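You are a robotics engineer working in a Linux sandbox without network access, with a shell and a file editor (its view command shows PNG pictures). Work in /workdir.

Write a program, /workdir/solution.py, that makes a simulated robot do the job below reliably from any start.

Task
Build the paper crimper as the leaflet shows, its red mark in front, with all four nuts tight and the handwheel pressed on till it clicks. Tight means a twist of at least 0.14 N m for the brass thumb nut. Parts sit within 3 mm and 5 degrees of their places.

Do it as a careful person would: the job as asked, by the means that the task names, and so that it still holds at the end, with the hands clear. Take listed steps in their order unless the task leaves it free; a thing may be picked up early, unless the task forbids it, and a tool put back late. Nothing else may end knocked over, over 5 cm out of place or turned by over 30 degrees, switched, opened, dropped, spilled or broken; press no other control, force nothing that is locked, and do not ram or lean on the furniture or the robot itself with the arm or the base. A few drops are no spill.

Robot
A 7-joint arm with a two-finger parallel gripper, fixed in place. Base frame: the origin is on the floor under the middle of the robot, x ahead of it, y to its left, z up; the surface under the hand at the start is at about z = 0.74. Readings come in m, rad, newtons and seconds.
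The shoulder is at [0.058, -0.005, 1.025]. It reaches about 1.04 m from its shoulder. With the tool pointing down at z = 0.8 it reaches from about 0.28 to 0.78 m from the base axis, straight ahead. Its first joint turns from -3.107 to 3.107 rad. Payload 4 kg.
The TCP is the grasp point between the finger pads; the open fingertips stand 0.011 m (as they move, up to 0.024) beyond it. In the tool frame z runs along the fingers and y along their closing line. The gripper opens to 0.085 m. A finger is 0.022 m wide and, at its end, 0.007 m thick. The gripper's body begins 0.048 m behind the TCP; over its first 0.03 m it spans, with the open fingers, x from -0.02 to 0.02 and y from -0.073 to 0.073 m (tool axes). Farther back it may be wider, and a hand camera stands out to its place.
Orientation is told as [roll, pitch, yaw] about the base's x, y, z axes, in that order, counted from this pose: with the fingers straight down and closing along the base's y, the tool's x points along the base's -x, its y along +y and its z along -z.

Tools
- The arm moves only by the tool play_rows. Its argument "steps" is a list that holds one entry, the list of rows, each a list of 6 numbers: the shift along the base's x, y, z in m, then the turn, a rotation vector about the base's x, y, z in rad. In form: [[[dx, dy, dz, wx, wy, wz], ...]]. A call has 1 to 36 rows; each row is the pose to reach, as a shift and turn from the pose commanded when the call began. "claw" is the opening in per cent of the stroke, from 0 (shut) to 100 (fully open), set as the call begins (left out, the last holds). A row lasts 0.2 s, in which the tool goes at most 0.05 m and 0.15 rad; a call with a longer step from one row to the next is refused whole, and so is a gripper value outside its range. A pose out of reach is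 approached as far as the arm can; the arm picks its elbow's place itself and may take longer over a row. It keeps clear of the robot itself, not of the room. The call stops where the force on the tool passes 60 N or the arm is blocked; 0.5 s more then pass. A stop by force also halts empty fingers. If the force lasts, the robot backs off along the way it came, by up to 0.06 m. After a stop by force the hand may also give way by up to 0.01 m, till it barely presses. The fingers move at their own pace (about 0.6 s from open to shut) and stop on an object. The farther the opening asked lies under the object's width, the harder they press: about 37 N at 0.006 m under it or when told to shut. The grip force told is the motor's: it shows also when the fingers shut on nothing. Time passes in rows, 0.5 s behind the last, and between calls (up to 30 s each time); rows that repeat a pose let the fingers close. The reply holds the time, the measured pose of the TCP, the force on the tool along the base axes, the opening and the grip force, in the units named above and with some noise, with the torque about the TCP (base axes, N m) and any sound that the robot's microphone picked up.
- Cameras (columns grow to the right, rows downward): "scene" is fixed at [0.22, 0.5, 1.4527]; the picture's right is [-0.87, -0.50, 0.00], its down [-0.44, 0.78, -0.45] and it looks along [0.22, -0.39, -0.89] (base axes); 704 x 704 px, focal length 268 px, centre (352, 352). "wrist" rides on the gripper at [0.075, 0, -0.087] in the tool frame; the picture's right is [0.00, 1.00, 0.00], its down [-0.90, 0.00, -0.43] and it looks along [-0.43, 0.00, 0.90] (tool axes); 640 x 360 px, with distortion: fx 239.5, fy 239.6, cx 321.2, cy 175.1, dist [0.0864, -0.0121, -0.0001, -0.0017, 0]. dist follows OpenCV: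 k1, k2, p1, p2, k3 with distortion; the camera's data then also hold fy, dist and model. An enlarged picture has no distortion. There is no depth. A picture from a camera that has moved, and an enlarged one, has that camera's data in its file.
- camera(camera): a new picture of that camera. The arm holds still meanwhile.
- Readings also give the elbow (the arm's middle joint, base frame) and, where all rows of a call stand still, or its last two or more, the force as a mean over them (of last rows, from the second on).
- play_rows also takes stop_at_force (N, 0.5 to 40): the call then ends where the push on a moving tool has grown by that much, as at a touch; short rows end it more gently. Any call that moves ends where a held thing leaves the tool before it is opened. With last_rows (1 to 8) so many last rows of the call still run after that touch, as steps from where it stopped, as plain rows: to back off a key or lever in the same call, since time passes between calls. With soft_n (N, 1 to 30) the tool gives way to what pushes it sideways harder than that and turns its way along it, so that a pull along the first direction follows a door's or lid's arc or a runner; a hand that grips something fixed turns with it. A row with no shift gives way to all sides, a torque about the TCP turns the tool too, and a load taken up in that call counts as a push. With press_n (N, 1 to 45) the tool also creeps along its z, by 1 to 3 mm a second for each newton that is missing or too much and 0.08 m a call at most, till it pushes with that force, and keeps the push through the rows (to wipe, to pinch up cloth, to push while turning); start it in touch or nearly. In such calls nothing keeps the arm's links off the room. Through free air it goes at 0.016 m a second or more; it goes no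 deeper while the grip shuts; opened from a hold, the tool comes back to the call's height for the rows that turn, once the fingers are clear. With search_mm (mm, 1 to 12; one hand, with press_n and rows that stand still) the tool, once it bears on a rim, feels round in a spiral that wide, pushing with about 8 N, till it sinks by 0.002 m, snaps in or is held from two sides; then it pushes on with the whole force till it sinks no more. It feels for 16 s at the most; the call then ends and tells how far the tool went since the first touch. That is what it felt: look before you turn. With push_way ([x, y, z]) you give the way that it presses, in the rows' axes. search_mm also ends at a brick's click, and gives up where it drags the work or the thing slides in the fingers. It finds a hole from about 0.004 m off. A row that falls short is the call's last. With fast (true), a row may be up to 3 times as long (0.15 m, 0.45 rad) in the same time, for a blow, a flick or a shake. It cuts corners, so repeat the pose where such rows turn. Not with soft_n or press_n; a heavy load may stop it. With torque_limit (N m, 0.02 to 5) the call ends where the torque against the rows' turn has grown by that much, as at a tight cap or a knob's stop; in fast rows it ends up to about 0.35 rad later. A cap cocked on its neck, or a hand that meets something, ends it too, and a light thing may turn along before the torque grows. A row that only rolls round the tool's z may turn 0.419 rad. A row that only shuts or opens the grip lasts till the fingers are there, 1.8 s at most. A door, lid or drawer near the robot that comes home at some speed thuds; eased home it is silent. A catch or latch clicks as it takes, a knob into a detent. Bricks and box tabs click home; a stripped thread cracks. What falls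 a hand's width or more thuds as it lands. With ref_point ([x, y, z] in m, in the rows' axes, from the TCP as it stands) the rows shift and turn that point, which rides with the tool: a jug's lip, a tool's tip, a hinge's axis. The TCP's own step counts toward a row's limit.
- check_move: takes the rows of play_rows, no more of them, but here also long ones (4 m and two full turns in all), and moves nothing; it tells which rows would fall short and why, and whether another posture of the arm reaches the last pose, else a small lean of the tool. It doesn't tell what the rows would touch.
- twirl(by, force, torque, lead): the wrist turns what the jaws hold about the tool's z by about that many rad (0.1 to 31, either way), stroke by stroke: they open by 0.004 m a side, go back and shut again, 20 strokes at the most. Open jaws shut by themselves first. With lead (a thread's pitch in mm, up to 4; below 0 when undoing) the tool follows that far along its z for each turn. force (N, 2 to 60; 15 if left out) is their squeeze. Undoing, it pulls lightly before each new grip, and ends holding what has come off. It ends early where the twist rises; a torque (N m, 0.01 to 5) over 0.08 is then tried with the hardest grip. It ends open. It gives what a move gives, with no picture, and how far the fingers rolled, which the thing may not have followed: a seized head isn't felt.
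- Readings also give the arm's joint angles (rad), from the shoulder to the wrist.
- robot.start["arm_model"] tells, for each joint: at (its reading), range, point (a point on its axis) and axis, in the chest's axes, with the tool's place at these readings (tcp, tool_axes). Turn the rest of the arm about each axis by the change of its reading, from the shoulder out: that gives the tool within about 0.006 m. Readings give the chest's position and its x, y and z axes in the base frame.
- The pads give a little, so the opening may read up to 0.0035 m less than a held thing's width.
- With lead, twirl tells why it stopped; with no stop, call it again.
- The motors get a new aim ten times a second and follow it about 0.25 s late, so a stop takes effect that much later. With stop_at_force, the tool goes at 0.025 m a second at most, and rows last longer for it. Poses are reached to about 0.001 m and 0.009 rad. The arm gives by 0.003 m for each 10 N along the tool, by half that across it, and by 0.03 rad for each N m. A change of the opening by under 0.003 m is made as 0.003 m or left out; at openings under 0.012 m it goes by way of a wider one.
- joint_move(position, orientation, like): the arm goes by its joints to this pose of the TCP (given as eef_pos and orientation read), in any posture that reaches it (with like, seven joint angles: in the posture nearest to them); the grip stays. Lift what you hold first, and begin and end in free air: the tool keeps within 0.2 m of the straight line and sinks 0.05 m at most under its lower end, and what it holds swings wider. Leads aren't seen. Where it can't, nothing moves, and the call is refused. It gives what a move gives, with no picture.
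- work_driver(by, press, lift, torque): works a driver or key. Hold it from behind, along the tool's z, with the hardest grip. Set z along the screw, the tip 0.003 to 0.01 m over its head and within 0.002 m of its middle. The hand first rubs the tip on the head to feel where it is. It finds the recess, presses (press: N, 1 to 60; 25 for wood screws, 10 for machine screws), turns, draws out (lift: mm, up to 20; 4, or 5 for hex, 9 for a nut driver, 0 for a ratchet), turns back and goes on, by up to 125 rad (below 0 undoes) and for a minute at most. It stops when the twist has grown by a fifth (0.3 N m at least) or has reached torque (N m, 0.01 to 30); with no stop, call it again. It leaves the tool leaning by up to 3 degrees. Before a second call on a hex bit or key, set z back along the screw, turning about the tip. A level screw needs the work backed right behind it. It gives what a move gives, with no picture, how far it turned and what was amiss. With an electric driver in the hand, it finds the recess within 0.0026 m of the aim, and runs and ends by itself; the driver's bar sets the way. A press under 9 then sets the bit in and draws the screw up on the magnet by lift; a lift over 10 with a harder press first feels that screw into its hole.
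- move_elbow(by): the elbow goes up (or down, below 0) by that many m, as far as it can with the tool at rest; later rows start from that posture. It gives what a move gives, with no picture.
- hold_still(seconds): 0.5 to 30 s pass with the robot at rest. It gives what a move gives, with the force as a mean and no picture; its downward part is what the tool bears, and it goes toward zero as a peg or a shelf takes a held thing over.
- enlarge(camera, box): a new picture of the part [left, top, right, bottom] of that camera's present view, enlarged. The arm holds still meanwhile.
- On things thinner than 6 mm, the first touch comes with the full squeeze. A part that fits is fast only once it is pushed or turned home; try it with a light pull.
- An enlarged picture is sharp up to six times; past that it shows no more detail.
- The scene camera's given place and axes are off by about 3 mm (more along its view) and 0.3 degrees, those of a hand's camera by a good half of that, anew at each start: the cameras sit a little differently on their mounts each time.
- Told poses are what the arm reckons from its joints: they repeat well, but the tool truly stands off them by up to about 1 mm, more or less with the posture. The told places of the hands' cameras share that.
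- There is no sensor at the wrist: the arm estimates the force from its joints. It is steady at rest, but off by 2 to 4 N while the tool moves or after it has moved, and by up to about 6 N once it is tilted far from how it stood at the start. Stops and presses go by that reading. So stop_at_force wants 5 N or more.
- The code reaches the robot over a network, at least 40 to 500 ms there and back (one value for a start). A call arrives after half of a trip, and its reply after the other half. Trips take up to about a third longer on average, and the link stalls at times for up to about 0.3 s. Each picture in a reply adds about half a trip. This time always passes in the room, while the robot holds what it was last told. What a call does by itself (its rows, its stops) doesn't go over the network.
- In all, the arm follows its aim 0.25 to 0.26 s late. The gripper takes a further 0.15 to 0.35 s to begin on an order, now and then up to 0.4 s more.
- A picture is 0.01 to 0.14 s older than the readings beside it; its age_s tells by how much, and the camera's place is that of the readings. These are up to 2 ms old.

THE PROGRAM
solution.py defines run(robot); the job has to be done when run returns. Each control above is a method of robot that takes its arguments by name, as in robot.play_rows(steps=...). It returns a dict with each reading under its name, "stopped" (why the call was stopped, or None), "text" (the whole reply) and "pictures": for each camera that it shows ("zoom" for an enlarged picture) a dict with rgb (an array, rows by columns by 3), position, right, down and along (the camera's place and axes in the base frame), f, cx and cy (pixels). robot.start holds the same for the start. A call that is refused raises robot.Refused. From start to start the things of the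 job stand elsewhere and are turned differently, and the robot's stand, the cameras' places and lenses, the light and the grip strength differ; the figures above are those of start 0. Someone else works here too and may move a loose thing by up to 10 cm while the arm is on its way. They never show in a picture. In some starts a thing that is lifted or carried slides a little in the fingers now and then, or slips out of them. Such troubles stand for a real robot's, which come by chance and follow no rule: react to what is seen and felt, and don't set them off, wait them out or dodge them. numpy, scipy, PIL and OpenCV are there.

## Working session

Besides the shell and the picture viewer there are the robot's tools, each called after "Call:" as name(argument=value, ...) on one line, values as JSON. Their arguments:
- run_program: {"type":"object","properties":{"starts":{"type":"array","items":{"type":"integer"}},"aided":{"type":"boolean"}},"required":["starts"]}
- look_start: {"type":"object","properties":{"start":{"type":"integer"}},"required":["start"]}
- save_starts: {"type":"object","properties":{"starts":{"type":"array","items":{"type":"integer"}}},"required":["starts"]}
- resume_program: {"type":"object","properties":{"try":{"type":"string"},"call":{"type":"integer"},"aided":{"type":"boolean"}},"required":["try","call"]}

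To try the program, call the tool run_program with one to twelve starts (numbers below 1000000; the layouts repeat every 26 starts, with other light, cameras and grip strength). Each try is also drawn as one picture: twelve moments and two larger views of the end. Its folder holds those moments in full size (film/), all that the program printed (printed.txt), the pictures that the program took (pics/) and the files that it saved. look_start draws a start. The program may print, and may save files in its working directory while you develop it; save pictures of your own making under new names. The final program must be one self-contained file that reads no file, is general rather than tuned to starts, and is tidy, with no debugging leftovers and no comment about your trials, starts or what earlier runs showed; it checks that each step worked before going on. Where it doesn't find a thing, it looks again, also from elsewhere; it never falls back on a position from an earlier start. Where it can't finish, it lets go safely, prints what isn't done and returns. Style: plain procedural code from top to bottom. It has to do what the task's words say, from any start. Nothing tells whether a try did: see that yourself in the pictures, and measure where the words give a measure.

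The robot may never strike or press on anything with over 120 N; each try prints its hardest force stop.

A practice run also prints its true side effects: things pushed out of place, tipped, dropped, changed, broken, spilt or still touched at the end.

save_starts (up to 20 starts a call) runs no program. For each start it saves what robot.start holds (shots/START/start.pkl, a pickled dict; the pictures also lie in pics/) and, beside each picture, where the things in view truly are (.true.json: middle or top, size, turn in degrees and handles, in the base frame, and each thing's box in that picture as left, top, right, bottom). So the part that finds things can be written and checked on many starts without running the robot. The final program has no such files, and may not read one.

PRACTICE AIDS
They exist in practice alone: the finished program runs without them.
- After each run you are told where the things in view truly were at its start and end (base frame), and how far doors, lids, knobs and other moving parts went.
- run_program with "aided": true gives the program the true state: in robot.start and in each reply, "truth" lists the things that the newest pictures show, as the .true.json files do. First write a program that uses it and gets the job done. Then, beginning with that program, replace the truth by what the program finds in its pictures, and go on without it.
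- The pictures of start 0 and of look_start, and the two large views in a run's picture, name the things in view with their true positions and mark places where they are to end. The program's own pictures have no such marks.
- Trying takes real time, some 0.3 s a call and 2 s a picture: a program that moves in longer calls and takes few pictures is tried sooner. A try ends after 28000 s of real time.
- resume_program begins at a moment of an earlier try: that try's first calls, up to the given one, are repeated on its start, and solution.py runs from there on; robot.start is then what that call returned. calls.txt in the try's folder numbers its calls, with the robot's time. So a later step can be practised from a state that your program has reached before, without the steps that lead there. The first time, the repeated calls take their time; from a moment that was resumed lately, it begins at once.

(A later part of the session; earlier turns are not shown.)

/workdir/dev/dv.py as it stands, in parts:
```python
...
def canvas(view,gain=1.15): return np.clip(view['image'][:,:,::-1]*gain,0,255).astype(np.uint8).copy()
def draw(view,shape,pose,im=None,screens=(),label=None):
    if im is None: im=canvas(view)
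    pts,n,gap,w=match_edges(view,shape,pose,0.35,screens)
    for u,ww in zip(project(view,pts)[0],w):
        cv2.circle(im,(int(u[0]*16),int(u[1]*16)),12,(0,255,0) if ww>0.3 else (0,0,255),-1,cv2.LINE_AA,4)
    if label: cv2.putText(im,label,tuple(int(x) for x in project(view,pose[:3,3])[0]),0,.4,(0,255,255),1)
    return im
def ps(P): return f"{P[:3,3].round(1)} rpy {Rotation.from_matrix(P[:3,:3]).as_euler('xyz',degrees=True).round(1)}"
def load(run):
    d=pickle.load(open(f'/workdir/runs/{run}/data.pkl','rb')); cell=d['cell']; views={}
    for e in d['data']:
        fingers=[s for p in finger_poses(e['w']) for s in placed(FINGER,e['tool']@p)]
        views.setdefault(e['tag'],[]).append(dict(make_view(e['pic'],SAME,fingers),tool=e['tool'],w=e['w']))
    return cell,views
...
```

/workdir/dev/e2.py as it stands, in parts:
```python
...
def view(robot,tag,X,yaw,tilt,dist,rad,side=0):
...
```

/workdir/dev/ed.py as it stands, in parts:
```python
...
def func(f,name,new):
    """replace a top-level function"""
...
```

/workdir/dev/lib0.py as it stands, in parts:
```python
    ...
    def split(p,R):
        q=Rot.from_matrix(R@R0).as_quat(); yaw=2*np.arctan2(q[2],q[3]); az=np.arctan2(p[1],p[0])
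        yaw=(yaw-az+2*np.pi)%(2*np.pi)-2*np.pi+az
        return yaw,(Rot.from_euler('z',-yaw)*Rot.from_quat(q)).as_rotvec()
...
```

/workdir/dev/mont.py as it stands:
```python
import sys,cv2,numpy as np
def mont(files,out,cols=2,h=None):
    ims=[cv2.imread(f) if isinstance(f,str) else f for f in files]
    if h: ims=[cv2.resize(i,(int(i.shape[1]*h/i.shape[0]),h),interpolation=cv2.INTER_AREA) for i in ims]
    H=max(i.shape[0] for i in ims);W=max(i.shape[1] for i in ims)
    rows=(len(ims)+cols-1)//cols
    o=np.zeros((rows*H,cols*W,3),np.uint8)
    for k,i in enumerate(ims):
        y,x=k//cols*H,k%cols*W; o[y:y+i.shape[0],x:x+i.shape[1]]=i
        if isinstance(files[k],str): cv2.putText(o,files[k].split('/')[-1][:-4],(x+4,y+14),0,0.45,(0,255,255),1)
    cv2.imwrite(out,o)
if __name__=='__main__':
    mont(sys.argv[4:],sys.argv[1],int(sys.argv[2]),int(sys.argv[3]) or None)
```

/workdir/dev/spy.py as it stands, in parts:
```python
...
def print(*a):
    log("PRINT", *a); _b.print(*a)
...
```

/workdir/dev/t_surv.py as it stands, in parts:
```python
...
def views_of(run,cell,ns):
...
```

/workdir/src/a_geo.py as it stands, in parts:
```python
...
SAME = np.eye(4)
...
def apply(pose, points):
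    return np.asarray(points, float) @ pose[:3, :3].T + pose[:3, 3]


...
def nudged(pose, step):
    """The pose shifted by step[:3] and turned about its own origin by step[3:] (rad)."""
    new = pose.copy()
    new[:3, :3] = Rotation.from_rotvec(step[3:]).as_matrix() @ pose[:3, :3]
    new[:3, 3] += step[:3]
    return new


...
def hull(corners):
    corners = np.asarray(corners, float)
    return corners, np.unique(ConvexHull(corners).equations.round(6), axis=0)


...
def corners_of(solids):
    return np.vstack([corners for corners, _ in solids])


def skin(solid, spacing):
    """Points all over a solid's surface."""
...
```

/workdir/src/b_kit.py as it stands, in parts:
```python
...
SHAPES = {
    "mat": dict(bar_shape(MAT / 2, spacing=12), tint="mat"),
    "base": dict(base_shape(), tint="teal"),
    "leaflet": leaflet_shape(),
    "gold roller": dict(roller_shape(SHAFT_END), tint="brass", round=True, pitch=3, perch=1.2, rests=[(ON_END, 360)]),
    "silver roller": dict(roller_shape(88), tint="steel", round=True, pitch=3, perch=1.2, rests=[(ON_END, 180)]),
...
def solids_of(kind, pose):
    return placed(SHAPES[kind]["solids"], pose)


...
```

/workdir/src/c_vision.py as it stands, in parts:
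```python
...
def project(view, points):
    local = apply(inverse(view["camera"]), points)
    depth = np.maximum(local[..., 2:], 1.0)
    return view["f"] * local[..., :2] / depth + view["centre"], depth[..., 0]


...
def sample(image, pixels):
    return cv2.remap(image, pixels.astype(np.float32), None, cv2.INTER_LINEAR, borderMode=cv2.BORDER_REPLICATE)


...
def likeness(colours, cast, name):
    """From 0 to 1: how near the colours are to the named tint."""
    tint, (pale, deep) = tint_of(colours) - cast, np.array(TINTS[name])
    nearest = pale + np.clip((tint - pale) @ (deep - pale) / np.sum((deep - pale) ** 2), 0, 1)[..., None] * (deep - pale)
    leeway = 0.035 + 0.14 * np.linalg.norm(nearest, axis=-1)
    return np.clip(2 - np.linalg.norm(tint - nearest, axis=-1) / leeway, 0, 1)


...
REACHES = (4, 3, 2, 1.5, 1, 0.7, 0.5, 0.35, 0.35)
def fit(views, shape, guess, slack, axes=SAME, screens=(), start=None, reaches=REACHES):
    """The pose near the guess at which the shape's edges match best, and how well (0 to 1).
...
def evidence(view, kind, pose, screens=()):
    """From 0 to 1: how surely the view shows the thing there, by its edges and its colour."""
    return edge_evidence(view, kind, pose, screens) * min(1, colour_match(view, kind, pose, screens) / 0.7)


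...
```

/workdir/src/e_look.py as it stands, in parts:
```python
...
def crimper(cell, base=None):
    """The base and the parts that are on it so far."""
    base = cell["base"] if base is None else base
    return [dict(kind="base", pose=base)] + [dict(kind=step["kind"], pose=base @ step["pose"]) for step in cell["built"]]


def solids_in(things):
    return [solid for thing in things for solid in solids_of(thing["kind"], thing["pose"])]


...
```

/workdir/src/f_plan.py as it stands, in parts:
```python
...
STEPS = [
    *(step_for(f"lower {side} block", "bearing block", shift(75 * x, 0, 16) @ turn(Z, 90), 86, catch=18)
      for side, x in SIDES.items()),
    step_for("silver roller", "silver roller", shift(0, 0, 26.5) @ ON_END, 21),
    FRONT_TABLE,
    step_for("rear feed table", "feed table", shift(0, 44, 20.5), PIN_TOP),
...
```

View /tmp/a.png

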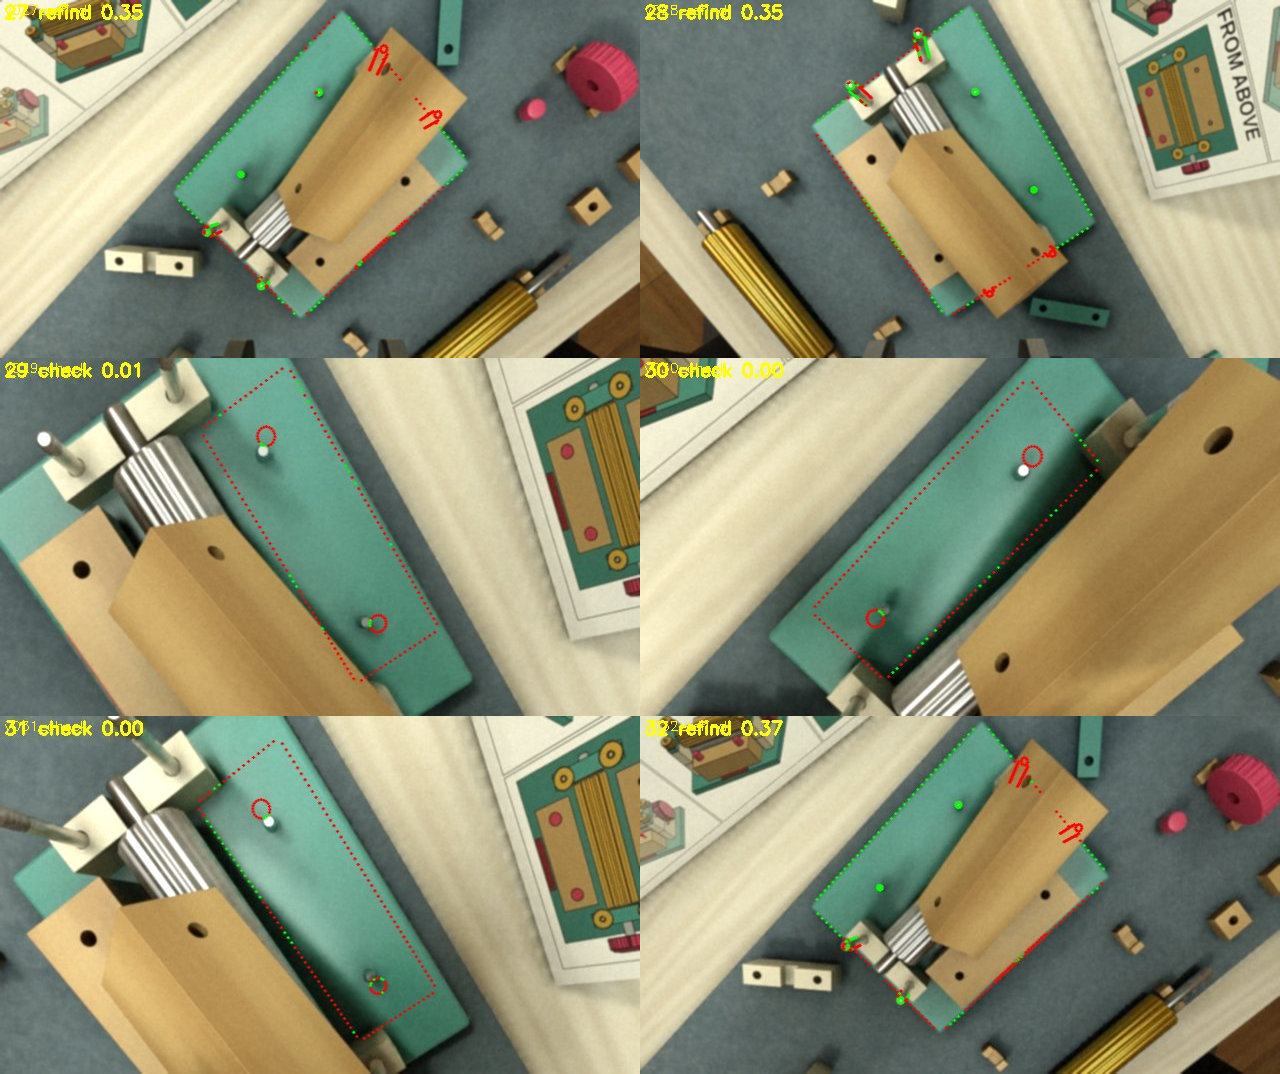

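```bash
cd /workdir; cat src/a_geo.py; cat dev/cont.py; cat dev/spy.py; ls dev; sed -n 1,40p dev/t_cal.py
```

```text
"""Builds the paper crimper in the order of its leaflet.

Things are found by fitting their edges to pictures. Each part is looked at from close by, picked
up, measured in the hand together with the base, put on, and checked in a further picture.
Lengths are in mm and angles in degrees unless said otherwise; poses are 4 x 4 matrices.
"""
import contextlib
import functools
import itertools

import cv2
import numpy as np
from scipy.ndimage import maximum_filter
from scipy.spatial import ConvexHull
from scipy.spatial.transform import Rotation

X, Y, Z = np.eye(3)
SAME = np.eye(4)


# ---------------------------------------------------------------- poses

def unit(v):
    return v / np.maximum(np.linalg.norm(v, axis=-1, keepdims=True), 1e-12)


def shift(*p):
    pose = np.eye(4)
    pose[:3, 3] = np.ravel(p)
    return pose


def turn(axis, angle):
    pose = np.eye(4)
    pose[:3, :3] = Rotation.from_rotvec(np.asarray(axis, float) * angle, degrees=True).as_matrix()
    return pose


def apply(pose, points):
    return np.asarray(points, float) @ pose[:3, :3].T + pose[:3, 3]


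def inverse(pose):
    back = np.eye(4)
    back[:3, :3] = pose[:3, :3].T
    back[:3, 3] = -pose[:3, 3] @ pose[:3, :3]
    return back


def nudged(pose, step):
    """The pose shifted by step[:3] and turned about its own origin by step[3:] (rad)."""
    new = pose.copy()
    new[:3, :3] = Rotation.from_rotvec(step[3:]).as_matrix() @ pose[:3, :3]
    new[:3, 3] += step[:3]
    return new


def step_between(start, end):
    spin = Rotation.from_matrix(end[:3, :3] @ start[:3, :3].T).as_rotvec()
    return np.r_[end[:3, 3] - start[:3, 3], spin]


def angle_between(a, b):
    return np.degrees(np.arccos(np.clip(unit(a) @ unit(b), -1, 1)))


def heading(v):
    return np.degrees(np.arctan2(v[1], v[0]))


def wrap(angle, period=360):
    return (angle + period / 2) % period - period / 2


# ---------------------------------------------------------------- shapes
# An edge is a table of samples: point, tangent, the normals of the two faces, rounding radius.
# A solid is a convex body, given by its corners and by its planes (normal, offset).

def edge_rows(points, tangents, first, second, radius):
    columns = [np.broadcast_to(np.asarray(c, float), points.shape) for c in (points, tangents, first, second)]
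    return np.c_[np.hstack(columns), np.full(len(points), radius)]


def line(a, b, first=(0, 0, 0), second=(0, 0, 0), radius=0.0, spacing=2.5):
    a, b = np.asarray(a, float), np.asarray(b, float)
    count = max(2, int(round(np.linalg.norm(b - a) / spacing)))
    along = (np.arange(count)[:, None] + 1) / (count + 1)
    return edge_rows(a + along * (b - a), unit(b - a), first, second, radius)


def spokes(axis, count):
    u = unit(np.cross(axis, X if abs(axis[0]) < 0.9 else Y))
    angles = np.arange(count)[:, None] * 2 * np.pi / count
    return np.cos(angles) * u + np.sin(angles) * np.cross(axis, u)


def ring(centre, normal, size, count=20, rim=False, radius=0.0):
    """A circle on a face: the mouth of a hole or, as a rim, the end of a cylinder."""
    out = spokes(normal, count)
    return edge_rows(np.asarray(centre) + (size - radius) * out - radius * normal, np.cross(normal, out),
                     normal, out if rim else normal, radius)


def box_edges(low, high, radius=0.0, spacing=2.5):
    ends = {-1: np.asarray(low, float) + radius, 1: np.asarray(high, float) - radius}
    edges = []
    for i in range(3):
        j, k = (i + 1) % 3, (i + 2) % 3
        for s in (-1, 1):
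            for t in (-1, 1):
                a, b = ends[-1].copy(), ends[1].copy()
                a[j] = b[j] = ends[s][j]
                a[k] = b[k] = ends[t][k]
                edges.append(line(a, b, s * np.eye(3)[j], t * np.eye(3)[k], radius, spacing))
    return np.vstack(edges)


def hull(corners):
    corners = np.asarray(corners, float)
    return corners, np.unique(ConvexHull(corners).equations.round(6), axis=0)


def box(low, high):
    return hull(list(itertools.product(*zip(low, high))))


def prism(half, profile):
    return hull([(x, y, z) for x in (-half, half) for y, z in profile])


def rod(radius, bottom, top, foot=(0, 0, 0)):
    return hull(np.vstack([foot + radius * spokes(Z, 16) + height * Z for height in (bottom, top)]))


def placed(solids, pose):
    moved = []
    for corners, planes in solids:
        normals = planes[:, :3] @ pose[:3, :3].T
        moved.append((apply(pose, corners), np.c_[normals, planes[:, 3] - normals @ pose[:3, 3]]))
    return moved


def placed_edges(edges, pose):
    ways = edges[:, 3:12].reshape(-1, 3) @ pose[:3, :3].T
    return np.c_[apply(pose, edges[:, :3]), ways.reshape(-1, 9), edges[:, 12]]


def corners_of(solids):
    return np.vstack([corners for corners, _ in solids])


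def skin(solid, spacing):
    """Points all over a solid's surface."""
    corners, points = solid[0], []
    for triangle in corners[ConvexHull(corners).simplices]:
        count = int(2 * np.ptp(triangle, axis=0).max() / spacing) + 1
        i, j = np.tril_indices(count + 1)
        points.append(np.c_[count - i, i - j, j] @ triangle / count)
    points = np.vstack(points)
    return np.vstack([corners, points[np.unique(np.round(points / spacing), axis=0, return_index=True)[1]]])


def distances(points, solids, limit=30.0):
    """How far each point is from the nearest solid, up to the limit; below 0 inside one."""
    nearest = np.full(len(points), limit)
    for corners, planes in solids:
        near = ((points > corners.min(axis=0) - limit) & (points < corners.max(axis=0) + limit)).all(axis=1)
        if near.any():
            nearest[near] = np.minimum(nearest[near], (points[near] @ planes[:, :3].T + planes[:, 3]).max(axis=1))
    return nearest


def hidden(points, eye, solids, grow):
    """Which points the solids, grown by that much, hide from the eye."""
    blocked = np.zeros(len(points), bool)
    for _, planes in solids:
        outside = points @ planes[:, :3].T + planes[:, 3] - grow
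        rate = (eye - points) @ planes[:, :3].T
        rate = np.where(np.abs(rate) < 1e-9, 1e-9, rate)
        cut = -outside / rate
        enter = np.where(rate < 0, cut, 0).max(axis=1)
        leave = np.where(rate > 0, cut, 1).min(axis=1)
        blocked |= np.maximum(enter, 0) < np.minimum(leave, 1)
    return blocked


def outline(shape, eye):
    """Points and tangents of the edges that an eye, given in the shape's frame, sees."""
    point, tangent, first, second, radius = np.hsplit(shape["edges"], [3, 6, 9, 12])
    sight = unit(eye - point)
    facing = np.maximum((first * sight).sum(1), (second * sight).sum(1)) > 0.08
    sharp = radius[:, 0] == 0
    points, tangents = [point[sharp & facing]], [tangent[sharp & facing]]
    for sign in (-1, 1):
        side = sign * unit(np.cross(tangent, sight))
        grazed = ~sharp & ((side * first).sum(1) >= 0) & ((side * second).sum(1) >= 0)
        points.append((point + radius * side)[grazed])
        tangents.append(tangent[grazed])
    points, tangents = np.vstack(points), np.vstack(tangents)
    seen = ~hidden(points, eye, shape["solids"], -0.7)
    seen &= np.abs((unit(eye - points) * tangents).sum(1)) < 0.97
    return points[seen], tangents[seen]
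def run(robot):
    robot=Spy(robot)
    cell=restore(robot,BLOB); cell.setdefault('phantoms',[]); cell.setdefault('tries',0)
    if 'PRE' in globals(): PRE(cell)
    try:
        for step in STEPS[len(cell['built']):globals().get('UPTO',17)]:
            checkpoint(cell, len(cell["built"])); log("=====", step["name"])
            persist(functools.partial(attempt, cell, step), range(globals().get('FIRST',0) if step is STEPS[globals().get('AT',0)] else 0,globals().get('TRIES',4)))
            cell["built"].append(step)
        print("done")
    except Trouble as trouble:
        print("Stopped", trouble)
    except Exception:
        log(_tb.format_exc()); print(_tb.format_exc()[-300:])


# ================= development only =================
import builtins as _b, pickle as _pk, time as _t, traceback as _tb
_log = open("log.txt", "w")
_T0 = _t.time()
def log(*a):
    _b.print(f"[{_t.time()-_T0:6.0f}]", *a, file=_log, flush=True)
def print(*a):
    log("PRINT", *a); _b.print(*a)
import warnings; warnings.filterwarnings("ignore")
np.set_printoptions(precision=2, suppress=True, linewidth=200)
def ps(P): return f"{P[:3,3].round(2)} rpy {Rotation.from_matrix(P[:3,:3]).as_euler('xyz',degrees=True).round(1)}"
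_STD = ('clock','eef_pos','orientation','ft_force','moment','gripper_width','grasp_force','joint angles','elbow','chest position','chest axes',"joints allow a turn about the tool's z of")
class Spy:
    def __init__(self, robot):
        self._r = robot; self.start = robot.start; self.Refused = robot.Refused; self.n = 0
    def __getattr__(self, name):
        def call(**kw):
            self.n += 1
            short = {k: (f"{len(v[0])} rows to {(np.array(v[0][-1])*[1000,1000,1000,57.3,57.3,57.3]).round(1)}" if k == 'steps' else v) for k, v in kw.items()}
            try:
                r = getattr(self._r, name)(**kw)
            except self.Refused as e:
                log(f"#{self.n}", name, short, "REFUSED", e); raise
            if 'eef_pos' in r:
                extra = [l for l in r['text'].split('\n') if l.split(':')[0] not in _STD]
                log(f"#{self.n}", name, short, f"-> t={r['clock']} p={(1000*np.array(r['eef_pos'])).round(1)} o={np.degrees(r['orientation']).round(1)} F={r['ft_force']} M={r['moment']} w={1000*r['gripper_width']:.1f} g={r['grasp_force']} q={r['joint angles']}", r['stopped'] or '', extra or '')
            else:
                log(f"#{self.n}", name, short, [(k, p['rgb'].shape, p['f']) for k, p in r.get('pictures', {}).items()])
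            self.last = r
            return r
        return call
blob.py
build.py
cont.py
dv.py
e1.py
e10.py
e11.py
e12.py
e13.py
e15.py
e2.py
e3.py
e4.py
e5.py
e6.py
e7.py
e8.py
e9.py
ed.py
geo.py
lg.sh
lib0.py
m.sh
measure.py
measure2.py
measure3.py
mont.py
show.py
spy.py
stat.py
t_all.py
t_cal.py
t_plan.py
t_surv.py
vis0.py
exec(open('/workdir/dev/dv.py').read())
import re
def log(*a): print("   ",*[round(x,2) if isinstance(x,float) else x for x in a],end=" ")
from PIL import Image
def pic(f):
    d=json.load(open(f[:-3]+'json')); d['rgb']=np.array(Image.open(f).convert('RGB')); return d
def replay(run):
    cell=pickle.load(open(f'/workdir/runs/{run}/cp_0.pkl','rb'))['cell']; old=dict(cell); cell['correction']=SAME
    fs=sorted(glob.glob(f'/workdir/runs/{run}/pics/*_zoom.png'))[:4]
    views=[]
    for f,w in zip(fs,(85,85,85,cell['width'])):
        p=pic(f); tool=camera_pose(p)@inverse(cell['mount'])
        views.append(dict(make_view(p,SAME,[s for q in finger_poses(w) for s in placed(FINGER,tool@q)]),tool=tool))
    find_mat(cell,pic(f'/workdir/runs/{run}/pics/001_scene.png'))
    return cell,views,old
if __name__=='__main__':
    ims=[]
    for run in sys.argv[1:]:
        cell,views,old=replay(run)
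        ok=calibrate(cell,views[:3],views[3])
        print(run,ok,ps(cell['base']),step_between(SAME,cell['correction'])*DEG,'w',cell['width'])
        v=views[3]; im=canvas(v,2.0); v=dict(v,screens=[],camera=v['told']@cell['correction'])
        draw(v,pads_shape(cell['width']),v['tool'],im); print('     pads',match_edges(v,pads_shape(cell['width']),v['tool'],0.35)[3].mean())
        cv2.putText(im,run,(5,20),0,.6,(0,255,255),2); cv2.imwrite(f'/tmp/cal_{run}.png',im); ims.append(f'/tmp/cal_{run}.png')
    import subprocess; subprocess.run(['python3','/workdir/dev/mont.py','/tmp/a.png','2','380']+ims[:4])
```

```bash
cd /workdir; sed -n 214,268p runs/025_start150/log.txt | cut -c1-200 | grep -n "enlarge\|play_rows" | cut -c1-170; cat dev/build.py; cat dev/show.py
```

```text
2:[   607] #140 play_rows {'steps': '1 rows to [0. 0. 0. 0. 0. 0.]', 'claw': 44.352941176470594} -> t=352.7 p=[380.9 414.5 921.3] o=[  0.1  -0.3 -44.9] F=[-1.7, 0.1, -2.5
3:[   612] #141 play_rows {'steps': '21 rows to [ -84.4   41.8  100.7   12.2   -4.6 -132.8]'} -> t=357.9 p=[ 296.   456.2 1022.1] o=[  -0.2   10.4 -178.4] F=[-0.7, -0.2, 
4:[   614] #142 enlarge {'camera': 'wrist', 'box': [138, 0, 502, 205]} [('zoom', (358, 640, 3), 433.2)]
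5:[   617] #143 play_rows {'steps': '16 rows to [ 76.7 -59.3   0.1  -0.5   0.2 100.2]'} -> t=362.8 p=[ 373.1  397.  1022.4] o=[  0.1  10.  -78. ] F=[-1.1, 2.0, -1.5] M=[-
6:[   618] #144 enlarge {'camera': 'wrist', 'box': [138, 0, 502, 205]} [('zoom', (358, 640, 3), 433.2)]
9:[   637] #145 enlarge {'camera': 'wrist', 'box': [245, 24, 451, 140]} [('zoom', (358, 640, 3), 757.8)]
11:[   641] #146 play_rows {'steps': '16 rows to [ -44.2   91.3 -120.7    0.2    0.1 -100.5]', 'claw': 100.0} -> t=379.4 p=[328.7 488.8 901.1] o=[  -0.1    9.9 -178.5] F=
12:[   643] #147 enlarge {'camera': 'wrist', 'box': [168, 10, 481, 186]} [('zoom', (358, 640, 3), 504.5)]
14:[   646] #148 play_rows {'steps': '16 rows to [ 74.2 -59.2   0.2   0.   -0.1  99.9]', 'claw': 100.0} -> t=384.4 p=[403.3 428.4 901.4] o=[  0.1  10.1 -78.5] F=[-1.8, 1.
15:[   647] #149 enlarge {'camera': 'wrist', 'box': [148, 1, 485, 190]} [('zoom', (358, 640, 3), 470.9)]
17:[   650] #150 play_rows {'steps': '11 rows to [-35.   38.4  95.5  -0.1   0.1 -56.1]', 'claw': 100.0} -> t=388.3 p=[368.2 467.6 997.3] o=[  -0.3    9.9 -134.6] F=[-0.9,
18:[   652] #151 enlarge {'camera': 'wrist', 'box': [138, 0, 502, 205]} [('zoom', (358, 640, 3), 433.2)]
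19:[   654] #152 play_rows {'steps': '10 rows to [ 184.6 -183.3    0.3   -0.1   -0.2   -0.2]', 'claw': 100.0} -> t=392.0 p=[553.  284.1 997.2] o=[   0.    10.  -134.8] F=
20:[   655] #153 enlarge {'camera': 'wrist', 'box': [138, 0, 502, 205]} [('zoom', (358, 640, 3), 433.2)]
21:[   657] #154 play_rows {'steps': '8 rows to [-137.  -138.6   -0.1    0.1    0.1    0.2]', 'claw': 100.0} -> t=395.5 p=[415.6 145.8 996.6] o=[   0.1   10.  -134.9] F=[
22:[   659] #155 enlarge {'camera': 'wrist', 'box': [138, 0, 502, 205]} [('zoom', (358, 640, 3), 433.2)]
23:[   661] #156 play_rows {'steps': '10 rows to [-184.8  182.4    0.3    0.1    0.1    0.2]', 'claw': 100.0} -> t=399.2 p=[230.7 328.1 997.5] o=[   0.    10.1 -134.8] F=
24:[   662] #157 enlarge {'camera': 'wrist', 'box': [138, 0, 502, 205]} [('zoom', (358, 640, 3), 433.2)]
25:[   665] #158 play_rows {'steps': '10 rows to [-184.2  183.2   -0.4    0.     0.     0.1]', 'claw': 100.0} -> t=403.1 p=[ 46.4 511.7 997.4] o=[   0.    10.1 -134.4] F=
26:[   666] #159 enlarge {'camera': 'wrist', 'box': [138, 0, 502, 205]} [('zoom', (358, 640, 3), 433.2)]
27:[   668] #160 play_rows {'steps': '8 rows to [136.9 138.5  -0.3  -0.1   0.   -0.3]', 'claw': 100.0} -> t=407.1 p=[183.8 650.  997.8] o=[   0.    10.  -134.8] F=[-1.4, 
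28:[   669] #161 enlarge {'camera': 'wrist', 'box': [138, 0, 502, 205]} [('zoom', (358, 640, 3), 433.2)]
29:[   716] #162 play_rows {'steps': '7 rows to [-55.2 114.  -15.7   8.9  -7.1  -0. ]', 'claw': 100.0} -> t=437.1 p=[128.4 764.4 981.1] o=[  -1.4   21.  -135.2] F=[-1.6, 
30:[   718] #163 enlarge {'camera': 'wrist', 'box': [138, 0, 502, 205]} [('zoom', (358, 640, 3), 433.2)]
31:[   720] #164 play_rows {'steps': '7 rows to [-104.3 -104.5   16.3   -8.7    6.9    0.1]', 'claw': 100.0} -> t=440.2 p=[ 24.8 659.6 998.1] o=[  -0.3   10.6 -134.9] F=[
32:[   721] #165 enlarge {'camera': 'wrist', 'box': [138, 0, 502, 205]} [('zoom', (358, 640, 3), 433.2)]
33:[   724] #166 play_rows {'steps': '10 rows to [ 184.3 -168.5   -0.8   -0.4    0.2    0.2]', 'claw': 100.0} -> t=443.9 p=[208.9 491.  996.2] o=[   0.     9.8 -134.7] F=
34:[   725] #167 enlarge {'camera': 'wrist', 'box': [138, 0, 502, 205]} [('zoom', (358, 640, 3), 433.2)]
35:[   728] #168 play_rows {'steps': '10 rows to [ 184.9 -182.8    0.7    0.3   -0.1   -0. ]', 'claw': 100.0} -> t=447.6 p=[393.8 308.3 997.6] o=[  -0.1    9.9 -134.6] F=
36:[   729] #169 enlarge {'camera': 'wrist', 'box': [138, 0, 502, 205]} [('zoom', (358, 640, 3), 433.2)]
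37:[   731] #170 play_rows {'steps': '10 rows to [ 170.6 -183.4   -0.5    0.1   -0.1   -0.1]', 'claw': 100.0} -> t=451.4 p=[564.8 124.3 996.5] o=[  -0.3   10.2 -134.7] F=
38:[   732] #171 enlarge {'camera': 'wrist', 'box': [138, 0, 502, 205]} [('zoom', (358, 640, 3), 433.2)]
39:[   734] #172 play_rows {'steps': '8 rows to [ 97.9 170.4   0.5  -0.4  -0.   -0.1]', 'claw': 100.0} -> t=455.5 p=[662.8 294.1 997.7] o=[   0.1   10.1 -134.6] F=[-0.5, 
40:[   735] #173 enlarge {'camera': 'wrist', 'box': [138, 0, 502, 205]} [('zoom', (358, 640, 3), 433.2)]
import sys,glob
s=''.join(open(f).read() for f in sorted(glob.glob('/workdir/src/*.py')))
if len(sys.argv)==1: s=''.join(l for l in s.splitlines(True) if not l.rstrip().endswith('# DEV'))
for f in sys.argv[1:]: s+=open('/workdir/dev/'+f).read() if f.endswith('.py') else f+'\n'
compile(s,'solution.py','exec')
open('/workdir/solution.py','w').write(s); print(len(s.split('\n')),'lines')
import os as _os
_shown = [0]
def show(view, tag, items, screens=(), text=""):
    _shown[0] += 1
    im = np.clip(view['image'][:, :, ::-1] * 1.15, 0, 255).astype(np.uint8).copy()
    for kind, pose in items:
        pts, n, gap, w = match_edges(view, SHAPES[kind] if isinstance(kind, str) else kind, pose, 0.35, screens)
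        for u, ww in zip(project(view, pts)[0], w):
            cv2.circle(im, (int(u[0] * 16), int(u[1] * 16)), 14, (0, 255, 0) if ww > 0.3 else (0, 0, 255), -1, cv2.LINE_AA, 4)
    cv2.putText(im, f"{_shown[0]} {tag} {text[:5]}", (4, 18), 0, .6, (0, 255, 255), 2)
    cv2.imwrite(f"v{_shown[0]:03d}_{tag}.jpg", im, [cv2.IMWRITE_JPEG_QUALITY, 85])
    v = dict(view); v['image'] = view['image'].astype(np.float16)
    if KEEP: _pk.dump(dict(view=v, items=items, screens=screens, cell={k: x for k, x in CELL[0].items() if k != 'robot'}), open(f"v{_shown[0]:03d}_{tag}.pkl", 'wb'))
    log(f"v{_shown[0]:03d}", tag, [(k if isinstance(k, str) else 'shape', ps(p)) for k, p in items], text)
KEEP = True
CELL = [None]
def checkpoint(cell, name):
    log("CHECKPOINT", name, "call", cell['robot'].n)
    _pk.dump(dict(n=cell['robot'].n, cell={k: v for k, v in cell.items() if k != 'robot'}), open(f"cp_{name}.pkl", 'wb'))
def restore(robot, blob):
    import base64, zlib
    d = _pk.loads(zlib.decompress(base64.b64decode(blob))); cell = d['cell']; cell['robot'] = robot; robot.n = d['n']
    cell['built'] = [next(s for s in STEPS if s['name'] == b['name']) for b in cell['built']]
    CELL[0] = cell
    return cell
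```

```bash
cd /workdir; cp -r src /tmp/src_025; cat >> src/c_vision.py <<'EOF'


def stray_colour(view, kind, known):
    """For each pixel 1 where the kind's colour shows, but 0 where a known thing accounts for it; else -1."""
    tint, expected = SHAPES[kind]["tint"], np.zeros(view["image"].shape[:2], np.float32)
    for thing in sorted(known, key=lambda thing: thing["pose"][2, 3]):
        for corners, _ in solids_of(thing["kind"], thing["pose"]):
            rim = cv2.convexHull(project(view, corners)[0].astype(np.int32))
            cv2.fillConvexPoly(expected, rim, float(SHAPES[thing["kind"]]["tint"] == tint))
    return (likeness(view["image"], view["cast"], tint) * (2 - expected) - 1).astype(np.float32)


def poses_by_colour(views, kind, known, spots):
    """Poses near the spots, turned any way, at which the thing covers its stray colour in all views; best first."""
    colours, random = [stray_colour(view, kind, known) for view in views], np.random.default_rng(0)
    body = 0.9 * random.permutation(SHAPES[kind]["edges"][:, :3])[:100] * random.uniform(0.1, 1, (100, 1)) ** 0.2

    def cover(places, spins):
        points = places[:, None] + body @ spins.as_matrix().transpose(0, 2, 1)
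        return sum(sample(colour, project(view, points)[0]) for view, colour in zip(views, colours)).mean(axis=1)

    spins = Rotation.from_quat(random.normal(size=(len(spots), 4)))
    chosen = np.argsort(-cover(spots, spins))[:200]
    places, quats, scores = spots[chosen], spins[chosen].as_quat(), np.full(len(chosen), -np.inf)
    for size in np.geomspace(8, 1, 250):
        tried = (places + size * random.normal(size=places.shape),
                 Rotation.from_rotvec(size / 30 * random.normal(size=places.shape)) * Rotation.from_quat(quats))
        better = (score := cover(*tried)) > scores
        places[better], quats[better], scores[better] = tried[0][better], tried[1].as_quat()[better], score[better]
    return [nudged(SAME, np.r_[places[i], Rotation.from_quat(quats[i]).as_rotvec()]) for i in np.argsort(-scores)]
EOF
cat > dev/t_top.py <<'EOF'
exec(open('/workdir/dev/t_surv.py').read().split("if __name__=='__main__':\n    run,cp")[0])
import time
run,cp,kind=sys.argv[1:4]; ns=list(map(int,sys.argv[4:]))
cell=pickle.load(open(f'/workdir/runs/{run}/cp_{cp}.pkl','rb'))['cell']; cell['built']=STEPS[:len(cell['built'])]
views=views_of(run,cell,ns); built=crimper(cell); screens=solids_in(built)
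t=time.time()
spots=apply(cell['base'],list(itertools.product(range(-110,111,7),range(-90,91,7),range(0,106,7))))
ps_=poses_by_colour(views,kind,built,spots); print(time.time()-t)
found=[]
for i,g in enumerate(ps_[:60]):
    pose,m=fit(views,SHAPES[kind],g,(8,8,8,15,15,15),screens=screens,reaches=(6,6,4)+REACHES)
    sc=np.mean([evidence(v,kind,pose,screens) for v in views]); found.append((sc,i,pose,g))
print(time.time()-t)
found.sort(key=lambda e:-e[0])
for sc,i,p,g in found[:12]: print(round(sc,2),i,ps(p),'|',ps(g))
fs=[]
for i,v in enumerate(views):
    im=canvas(v); draw(v,SHAPES[kind],found[0][2],im)
    cv2.imwrite(f'/tmp/s{i}.png',im); fs.append(f'/tmp/s{i}.png')
    cv2.imwrite(f'/tmp/c{i}.png',(stray_colour(v,kind,built)*127+127).astype(np.uint8)); fs.append(f'/tmp/c{i}.png')
import subprocess; subprocess.run(['python3','/workdir/dev/mont.py','/tmp/a.png','2','358']+fs)
EOF
cat dev/dv.py | head -20; python3 dev/t_top.py 025_start150 4t173 "feed table" 151 167 169
```

```text
import sys,glob,pickle,json,time; sys.path.insert(0,'/workdir/dev')
from mont import mont
for _f in sorted(glob.glob('/workdir/src/*.py')): exec(compile(open(_f).read(),_f,'exec'))
import warnings; warnings.filterwarnings("ignore")
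np.set_printoptions(precision=2,suppress=True,linewidth=170)
def canvas(view,gain=1.15): return np.clip(view['image'][:,:,::-1]*gain,0,255).astype(np.uint8).copy()
def draw(view,shape,pose,im=None,screens=(),label=None):
    if im is None: im=canvas(view)
    pts,n,gap,w=match_edges(view,shape,pose,0.35,screens)
    for u,ww in zip(project(view,pts)[0],w):
        cv2.circle(im,(int(u[0]*16),int(u[1]*16)),12,(0,255,0) if ww>0.3 else (0,0,255),-1,cv2.LINE_AA,4)
    if label: cv2.putText(im,label,tuple(int(x) for x in project(view,pose[:3,3])[0]),0,.4,(0,255,255),1)
    return im
def ps(P): return f"{P[:3,3].round(1)} rpy {Rotation.from_matrix(P[:3,:3]).as_euler('xyz',degrees=True).round(1)}"
def load(run):
    d=pickle.load(open(f'/workdir/runs/{run}/data.pkl','rb')); cell=d['cell']; views={}
    for e in d['data']:
        fingers=[s for p in finger_poses(e['w']) for s in placed(FINGER,e['tool']@p)]
        views.setdefault(e['tag'],[]).append(dict(make_view(e['pic'],SAME,fingers),tool=e['tool'],w=e['w']))
    return cell,views
1.671354055404663
11.387035131454468
0.11 45 [398.  416.5 793.8] rpy [ 37.1  73.  169.8] | [401.1 413.4 801.8] rpy [ 27.4  78.6 168. ]
0.11 52 [387.2 430.1 826.8] rpy [178.1 -32.1 -41.2] | [385.7 426.3 819.5] rpy [-179.7  -36.4  -42.8]
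0.11 59 [386.5 431.9 825.1] rpy [174.5 -39.  -39.3] | [385.8 429.4 821.6] rpy [175.9 -48.3 -37.8]
0.1 34 [386.2 430.8 824. ] rpy [ -4.6 -33.7 -41.7] | [384.3 429.8 820.8] rpy [ -2.7 -33.2 -44.2]
0.1 55 [380.5 435.9 814.9] rpy [ -4.6 -18.2 -43. ] | [380.7 433.8 816.9] rpy [ -4.2 -19.2 -44.1]
0.09 32 [385.1 431.1 825.1] rpy [ -4.2 -35.6 -42.5] | [384.1 429.4 822.4] rpy [ -2.3 -34.8 -45.2]
0.09 7 [399.5 417.1 795.1] rpy [-35.2 -76.1  -7.5] | [400.1 416.7 805.5] rpy [-14.7 -76.8 -22. ]
0.09 36 [396.9 419.  796.3] rpy [155.4 -66.2 -21.6] | [399.9 414.  799.7] rpy [148.3 -73.9 -11.5]
0.09 42 [387.4 431.1 829.1] rpy [-179.2   46.7  138.1] | [388.5 429.1 824. ] rpy [174.5  54.5 138.2]
0.08 44 [391.2 430.1 821.8] rpy [172.9  35.9 135.6] | [391.1 426.2 813.3] rpy [172.8  43.8 136.7]
0.08 39 [400.4 411.9 793.7] rpy [-142.2   72.1  175.1] | [400.8 416.1 798.6] rpy [-173.2   72.5  154.2]
0.08 31 [397.7 418.4 797.8] rpy [-143.1   73.3  170.9] | [400.1 415.5 803.9] rpy [-148.2   77.5  169.5]
```

View /tmp/a.png

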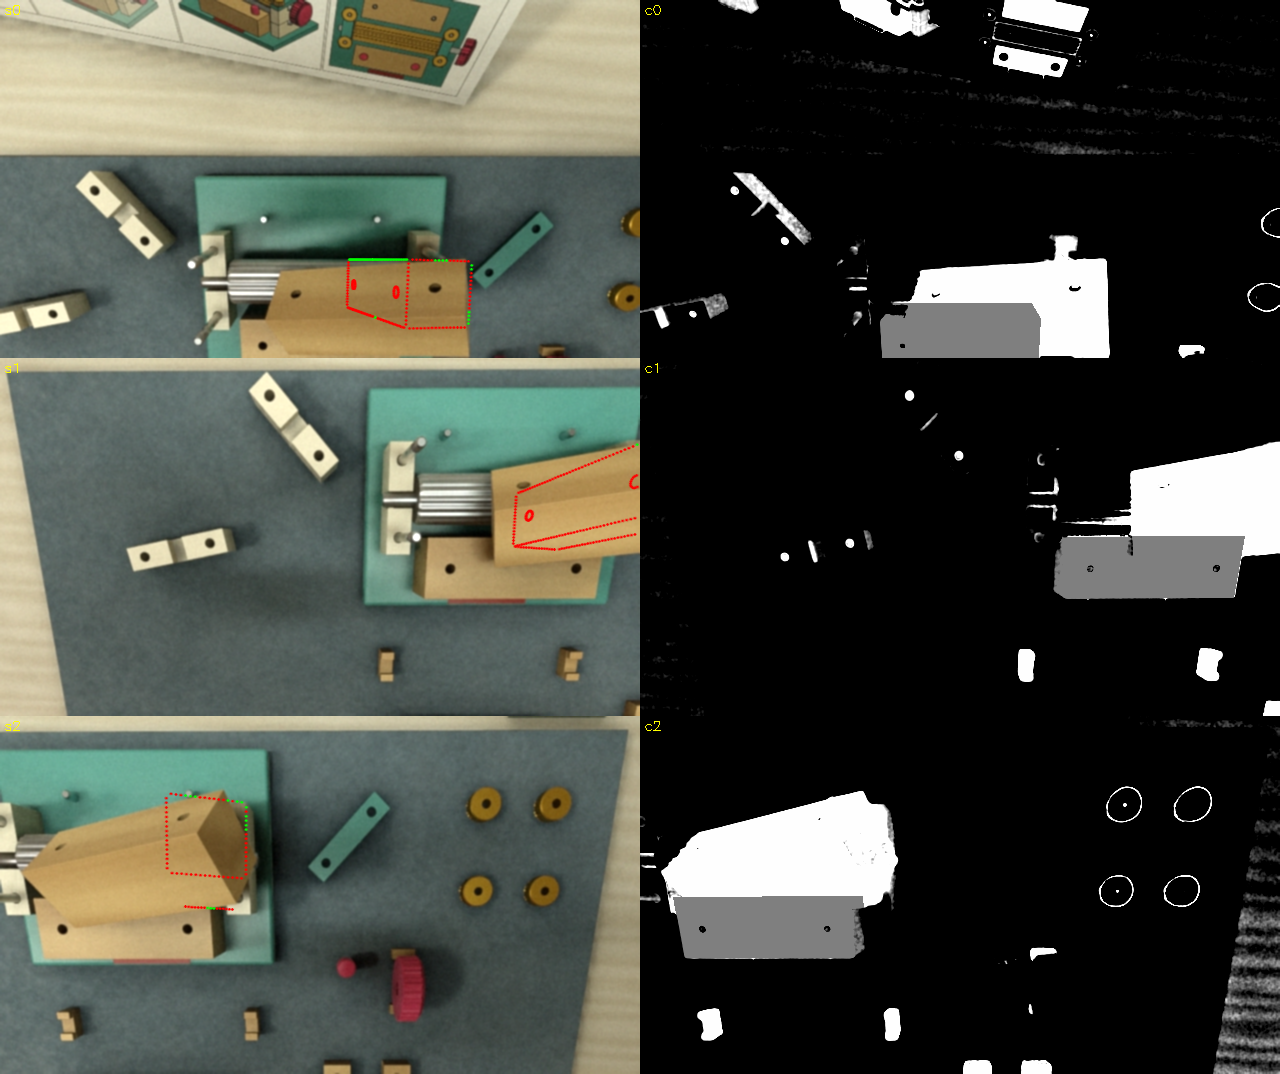

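```bash
cd /workdir; cat dev/ed.py; python3 - <<'EOF'
import sys; sys.path.insert(0,'/workdir/dev')
from ed import *
func('c_vision.py','poses_by_colour','''def poses_by_colour(views, kind, known, spots):
    """Poses near the spots, turned any way, at which the thing covers most of its stray colour; best first."""
    colours, random = [stray_colour(view, kind, known) for view in views], np.random.default_rng(0)
    body, planes = solid = hull(corners_of(SHAPES[kind]["solids"][:3 if kind == "bearing block" else 1]))
    body = skin(solid, 3.5 * SHAPES[kind]["pitch"])
    normals = planes[np.argmax(0.95 * body @ planes[:, :3].T + planes[:, 3], axis=1), :3]

    def cover(steps):
        spins = Rotation.from_rotvec(steps[:, 3:]).as_matrix().transpose(0, 2, 1)
        points, faces, area = steps[:, None, :3] + body @ spins, normals @ spins, 0
        for view, colour in zip(views, colours):
            pixels, depth = project(view, points)
            area += sample(colour, pixels) * np.abs(((points - view["camera"][:3, 3]) * faces).sum(axis=2)) / depth ** 3
        return area.sum(axis=1)

    steps = np.c_[spots, Rotation.from_quat(random.normal(size=(len(spots), 4))).as_rotvec()]
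    steps = steps[np.argsort(-cover(steps))[:100]]
    scores = cover(steps)
    for size in np.geomspace(8, 0.5, 400):
        tried = steps + size * random.normal(size=steps.shape) * (1, 1, 1, 0.04, 0.04, 0.04)
        better = (score := cover(tried)) > scores
        steps[better], scores[better] = tried[better], score[better]
    return [nudged(SAME, step) for step in steps[np.argsort(-scores)]]
''')
EOF
python3 dev/t_top.py 025_start150 4t173 "feed table" 151 167 169
```

```text
def sub(f,a,b):
    f='/workdir/src/'+f; s=open(f).read(); assert s.count(a)==1,(f,a,s.count(a)); open(f,'w').write(s.replace(a,b))
def func(f,name,new):
    """replace a top-level function"""
    import re
    f='/workdir/src/'+f; s=open(f).read()
    m=re.search(r'^(@[^\n]*\n)?def '+name+r'\(.*?(?=\n\n\n|\Z)',s,re.S|re.M); assert m,name
    new=new.strip('\n')
    if new: s=s[:m.start()]+new+('\n' if m.end()==len(s) else '')+s[m.end():]
    else: s=s[:m.start()-2]+s[m.end()+1:]
    open(f,'w').write(s)
5.217649936676025
16.210636138916016
0.56 3 [376.8 432.1 839.6] rpy [-54.4 -19.3 -37. ] | [378.3 430.6 854.8] rpy [-62.  -24.8 -36. ]
0.56 4 [376.8 432.1 839.6] rpy [-54.4 -19.3 -37. ] | [378.  430.8 854.1] rpy [-61.  -24.1 -36.2]
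0.55 49 [376.8 432.1 839.6] rpy [ 54.4  19.3 143. ] | [374.6 433.2 845.4] rpy [ 63.8  20.8 142.8]
0.55 54 [376.8 432.1 839.6] rpy [ 54.5  19.3 143. ] | [375.3 434.  844.6] rpy [ 67.3  20.2 142.2]
0.55 9 [376.8 432.1 839.6] rpy [-54.4 -19.3 -37. ] | [374.8 433.8 846.9] rpy [-57.3 -19.4 -37.7]
0.47 51 [376.6 432.3 840.3] rpy [ 55.4  19.1 142.9] | [375.7 434.2 844.4] rpy [ 67.7  19.3 142. ]
0.45 50 [376.6 432.3 840.4] rpy [ 55.6  19.  142.9] | [375.5 432.8 843.1] rpy [ 70.7  17.7 141.3]
0.43 39 [377.  432.4 839.9] rpy [-34.9  19.3 142.9] | [378.6 433.9 837.4] rpy [-52.   18.9 143. ]
0.43 48 [377.  432.4 839.9] rpy [-34.9  19.3 142.9] | [382.3 429.3 846.5] rpy [-48.6  18.7 142.6]
0.43 21 [376.9 432.4 839.9] rpy [-34.9  19.3 142.9] | [376.9 434.2 841.5] rpy [-44.9  21.9 142. ]
0.43 33 [376.9 432.4 839.9] rpy [-34.9  19.3 142.9] | [376.9 433.6 844. ] rpy [-48.8  28.8 140.1]
0.43 28 [376.9 432.4 839.9] rpy [-34.9  19.3 142.9] | [377.1 433.  845.3] rpy [-47.8  26.6 140. ]
```

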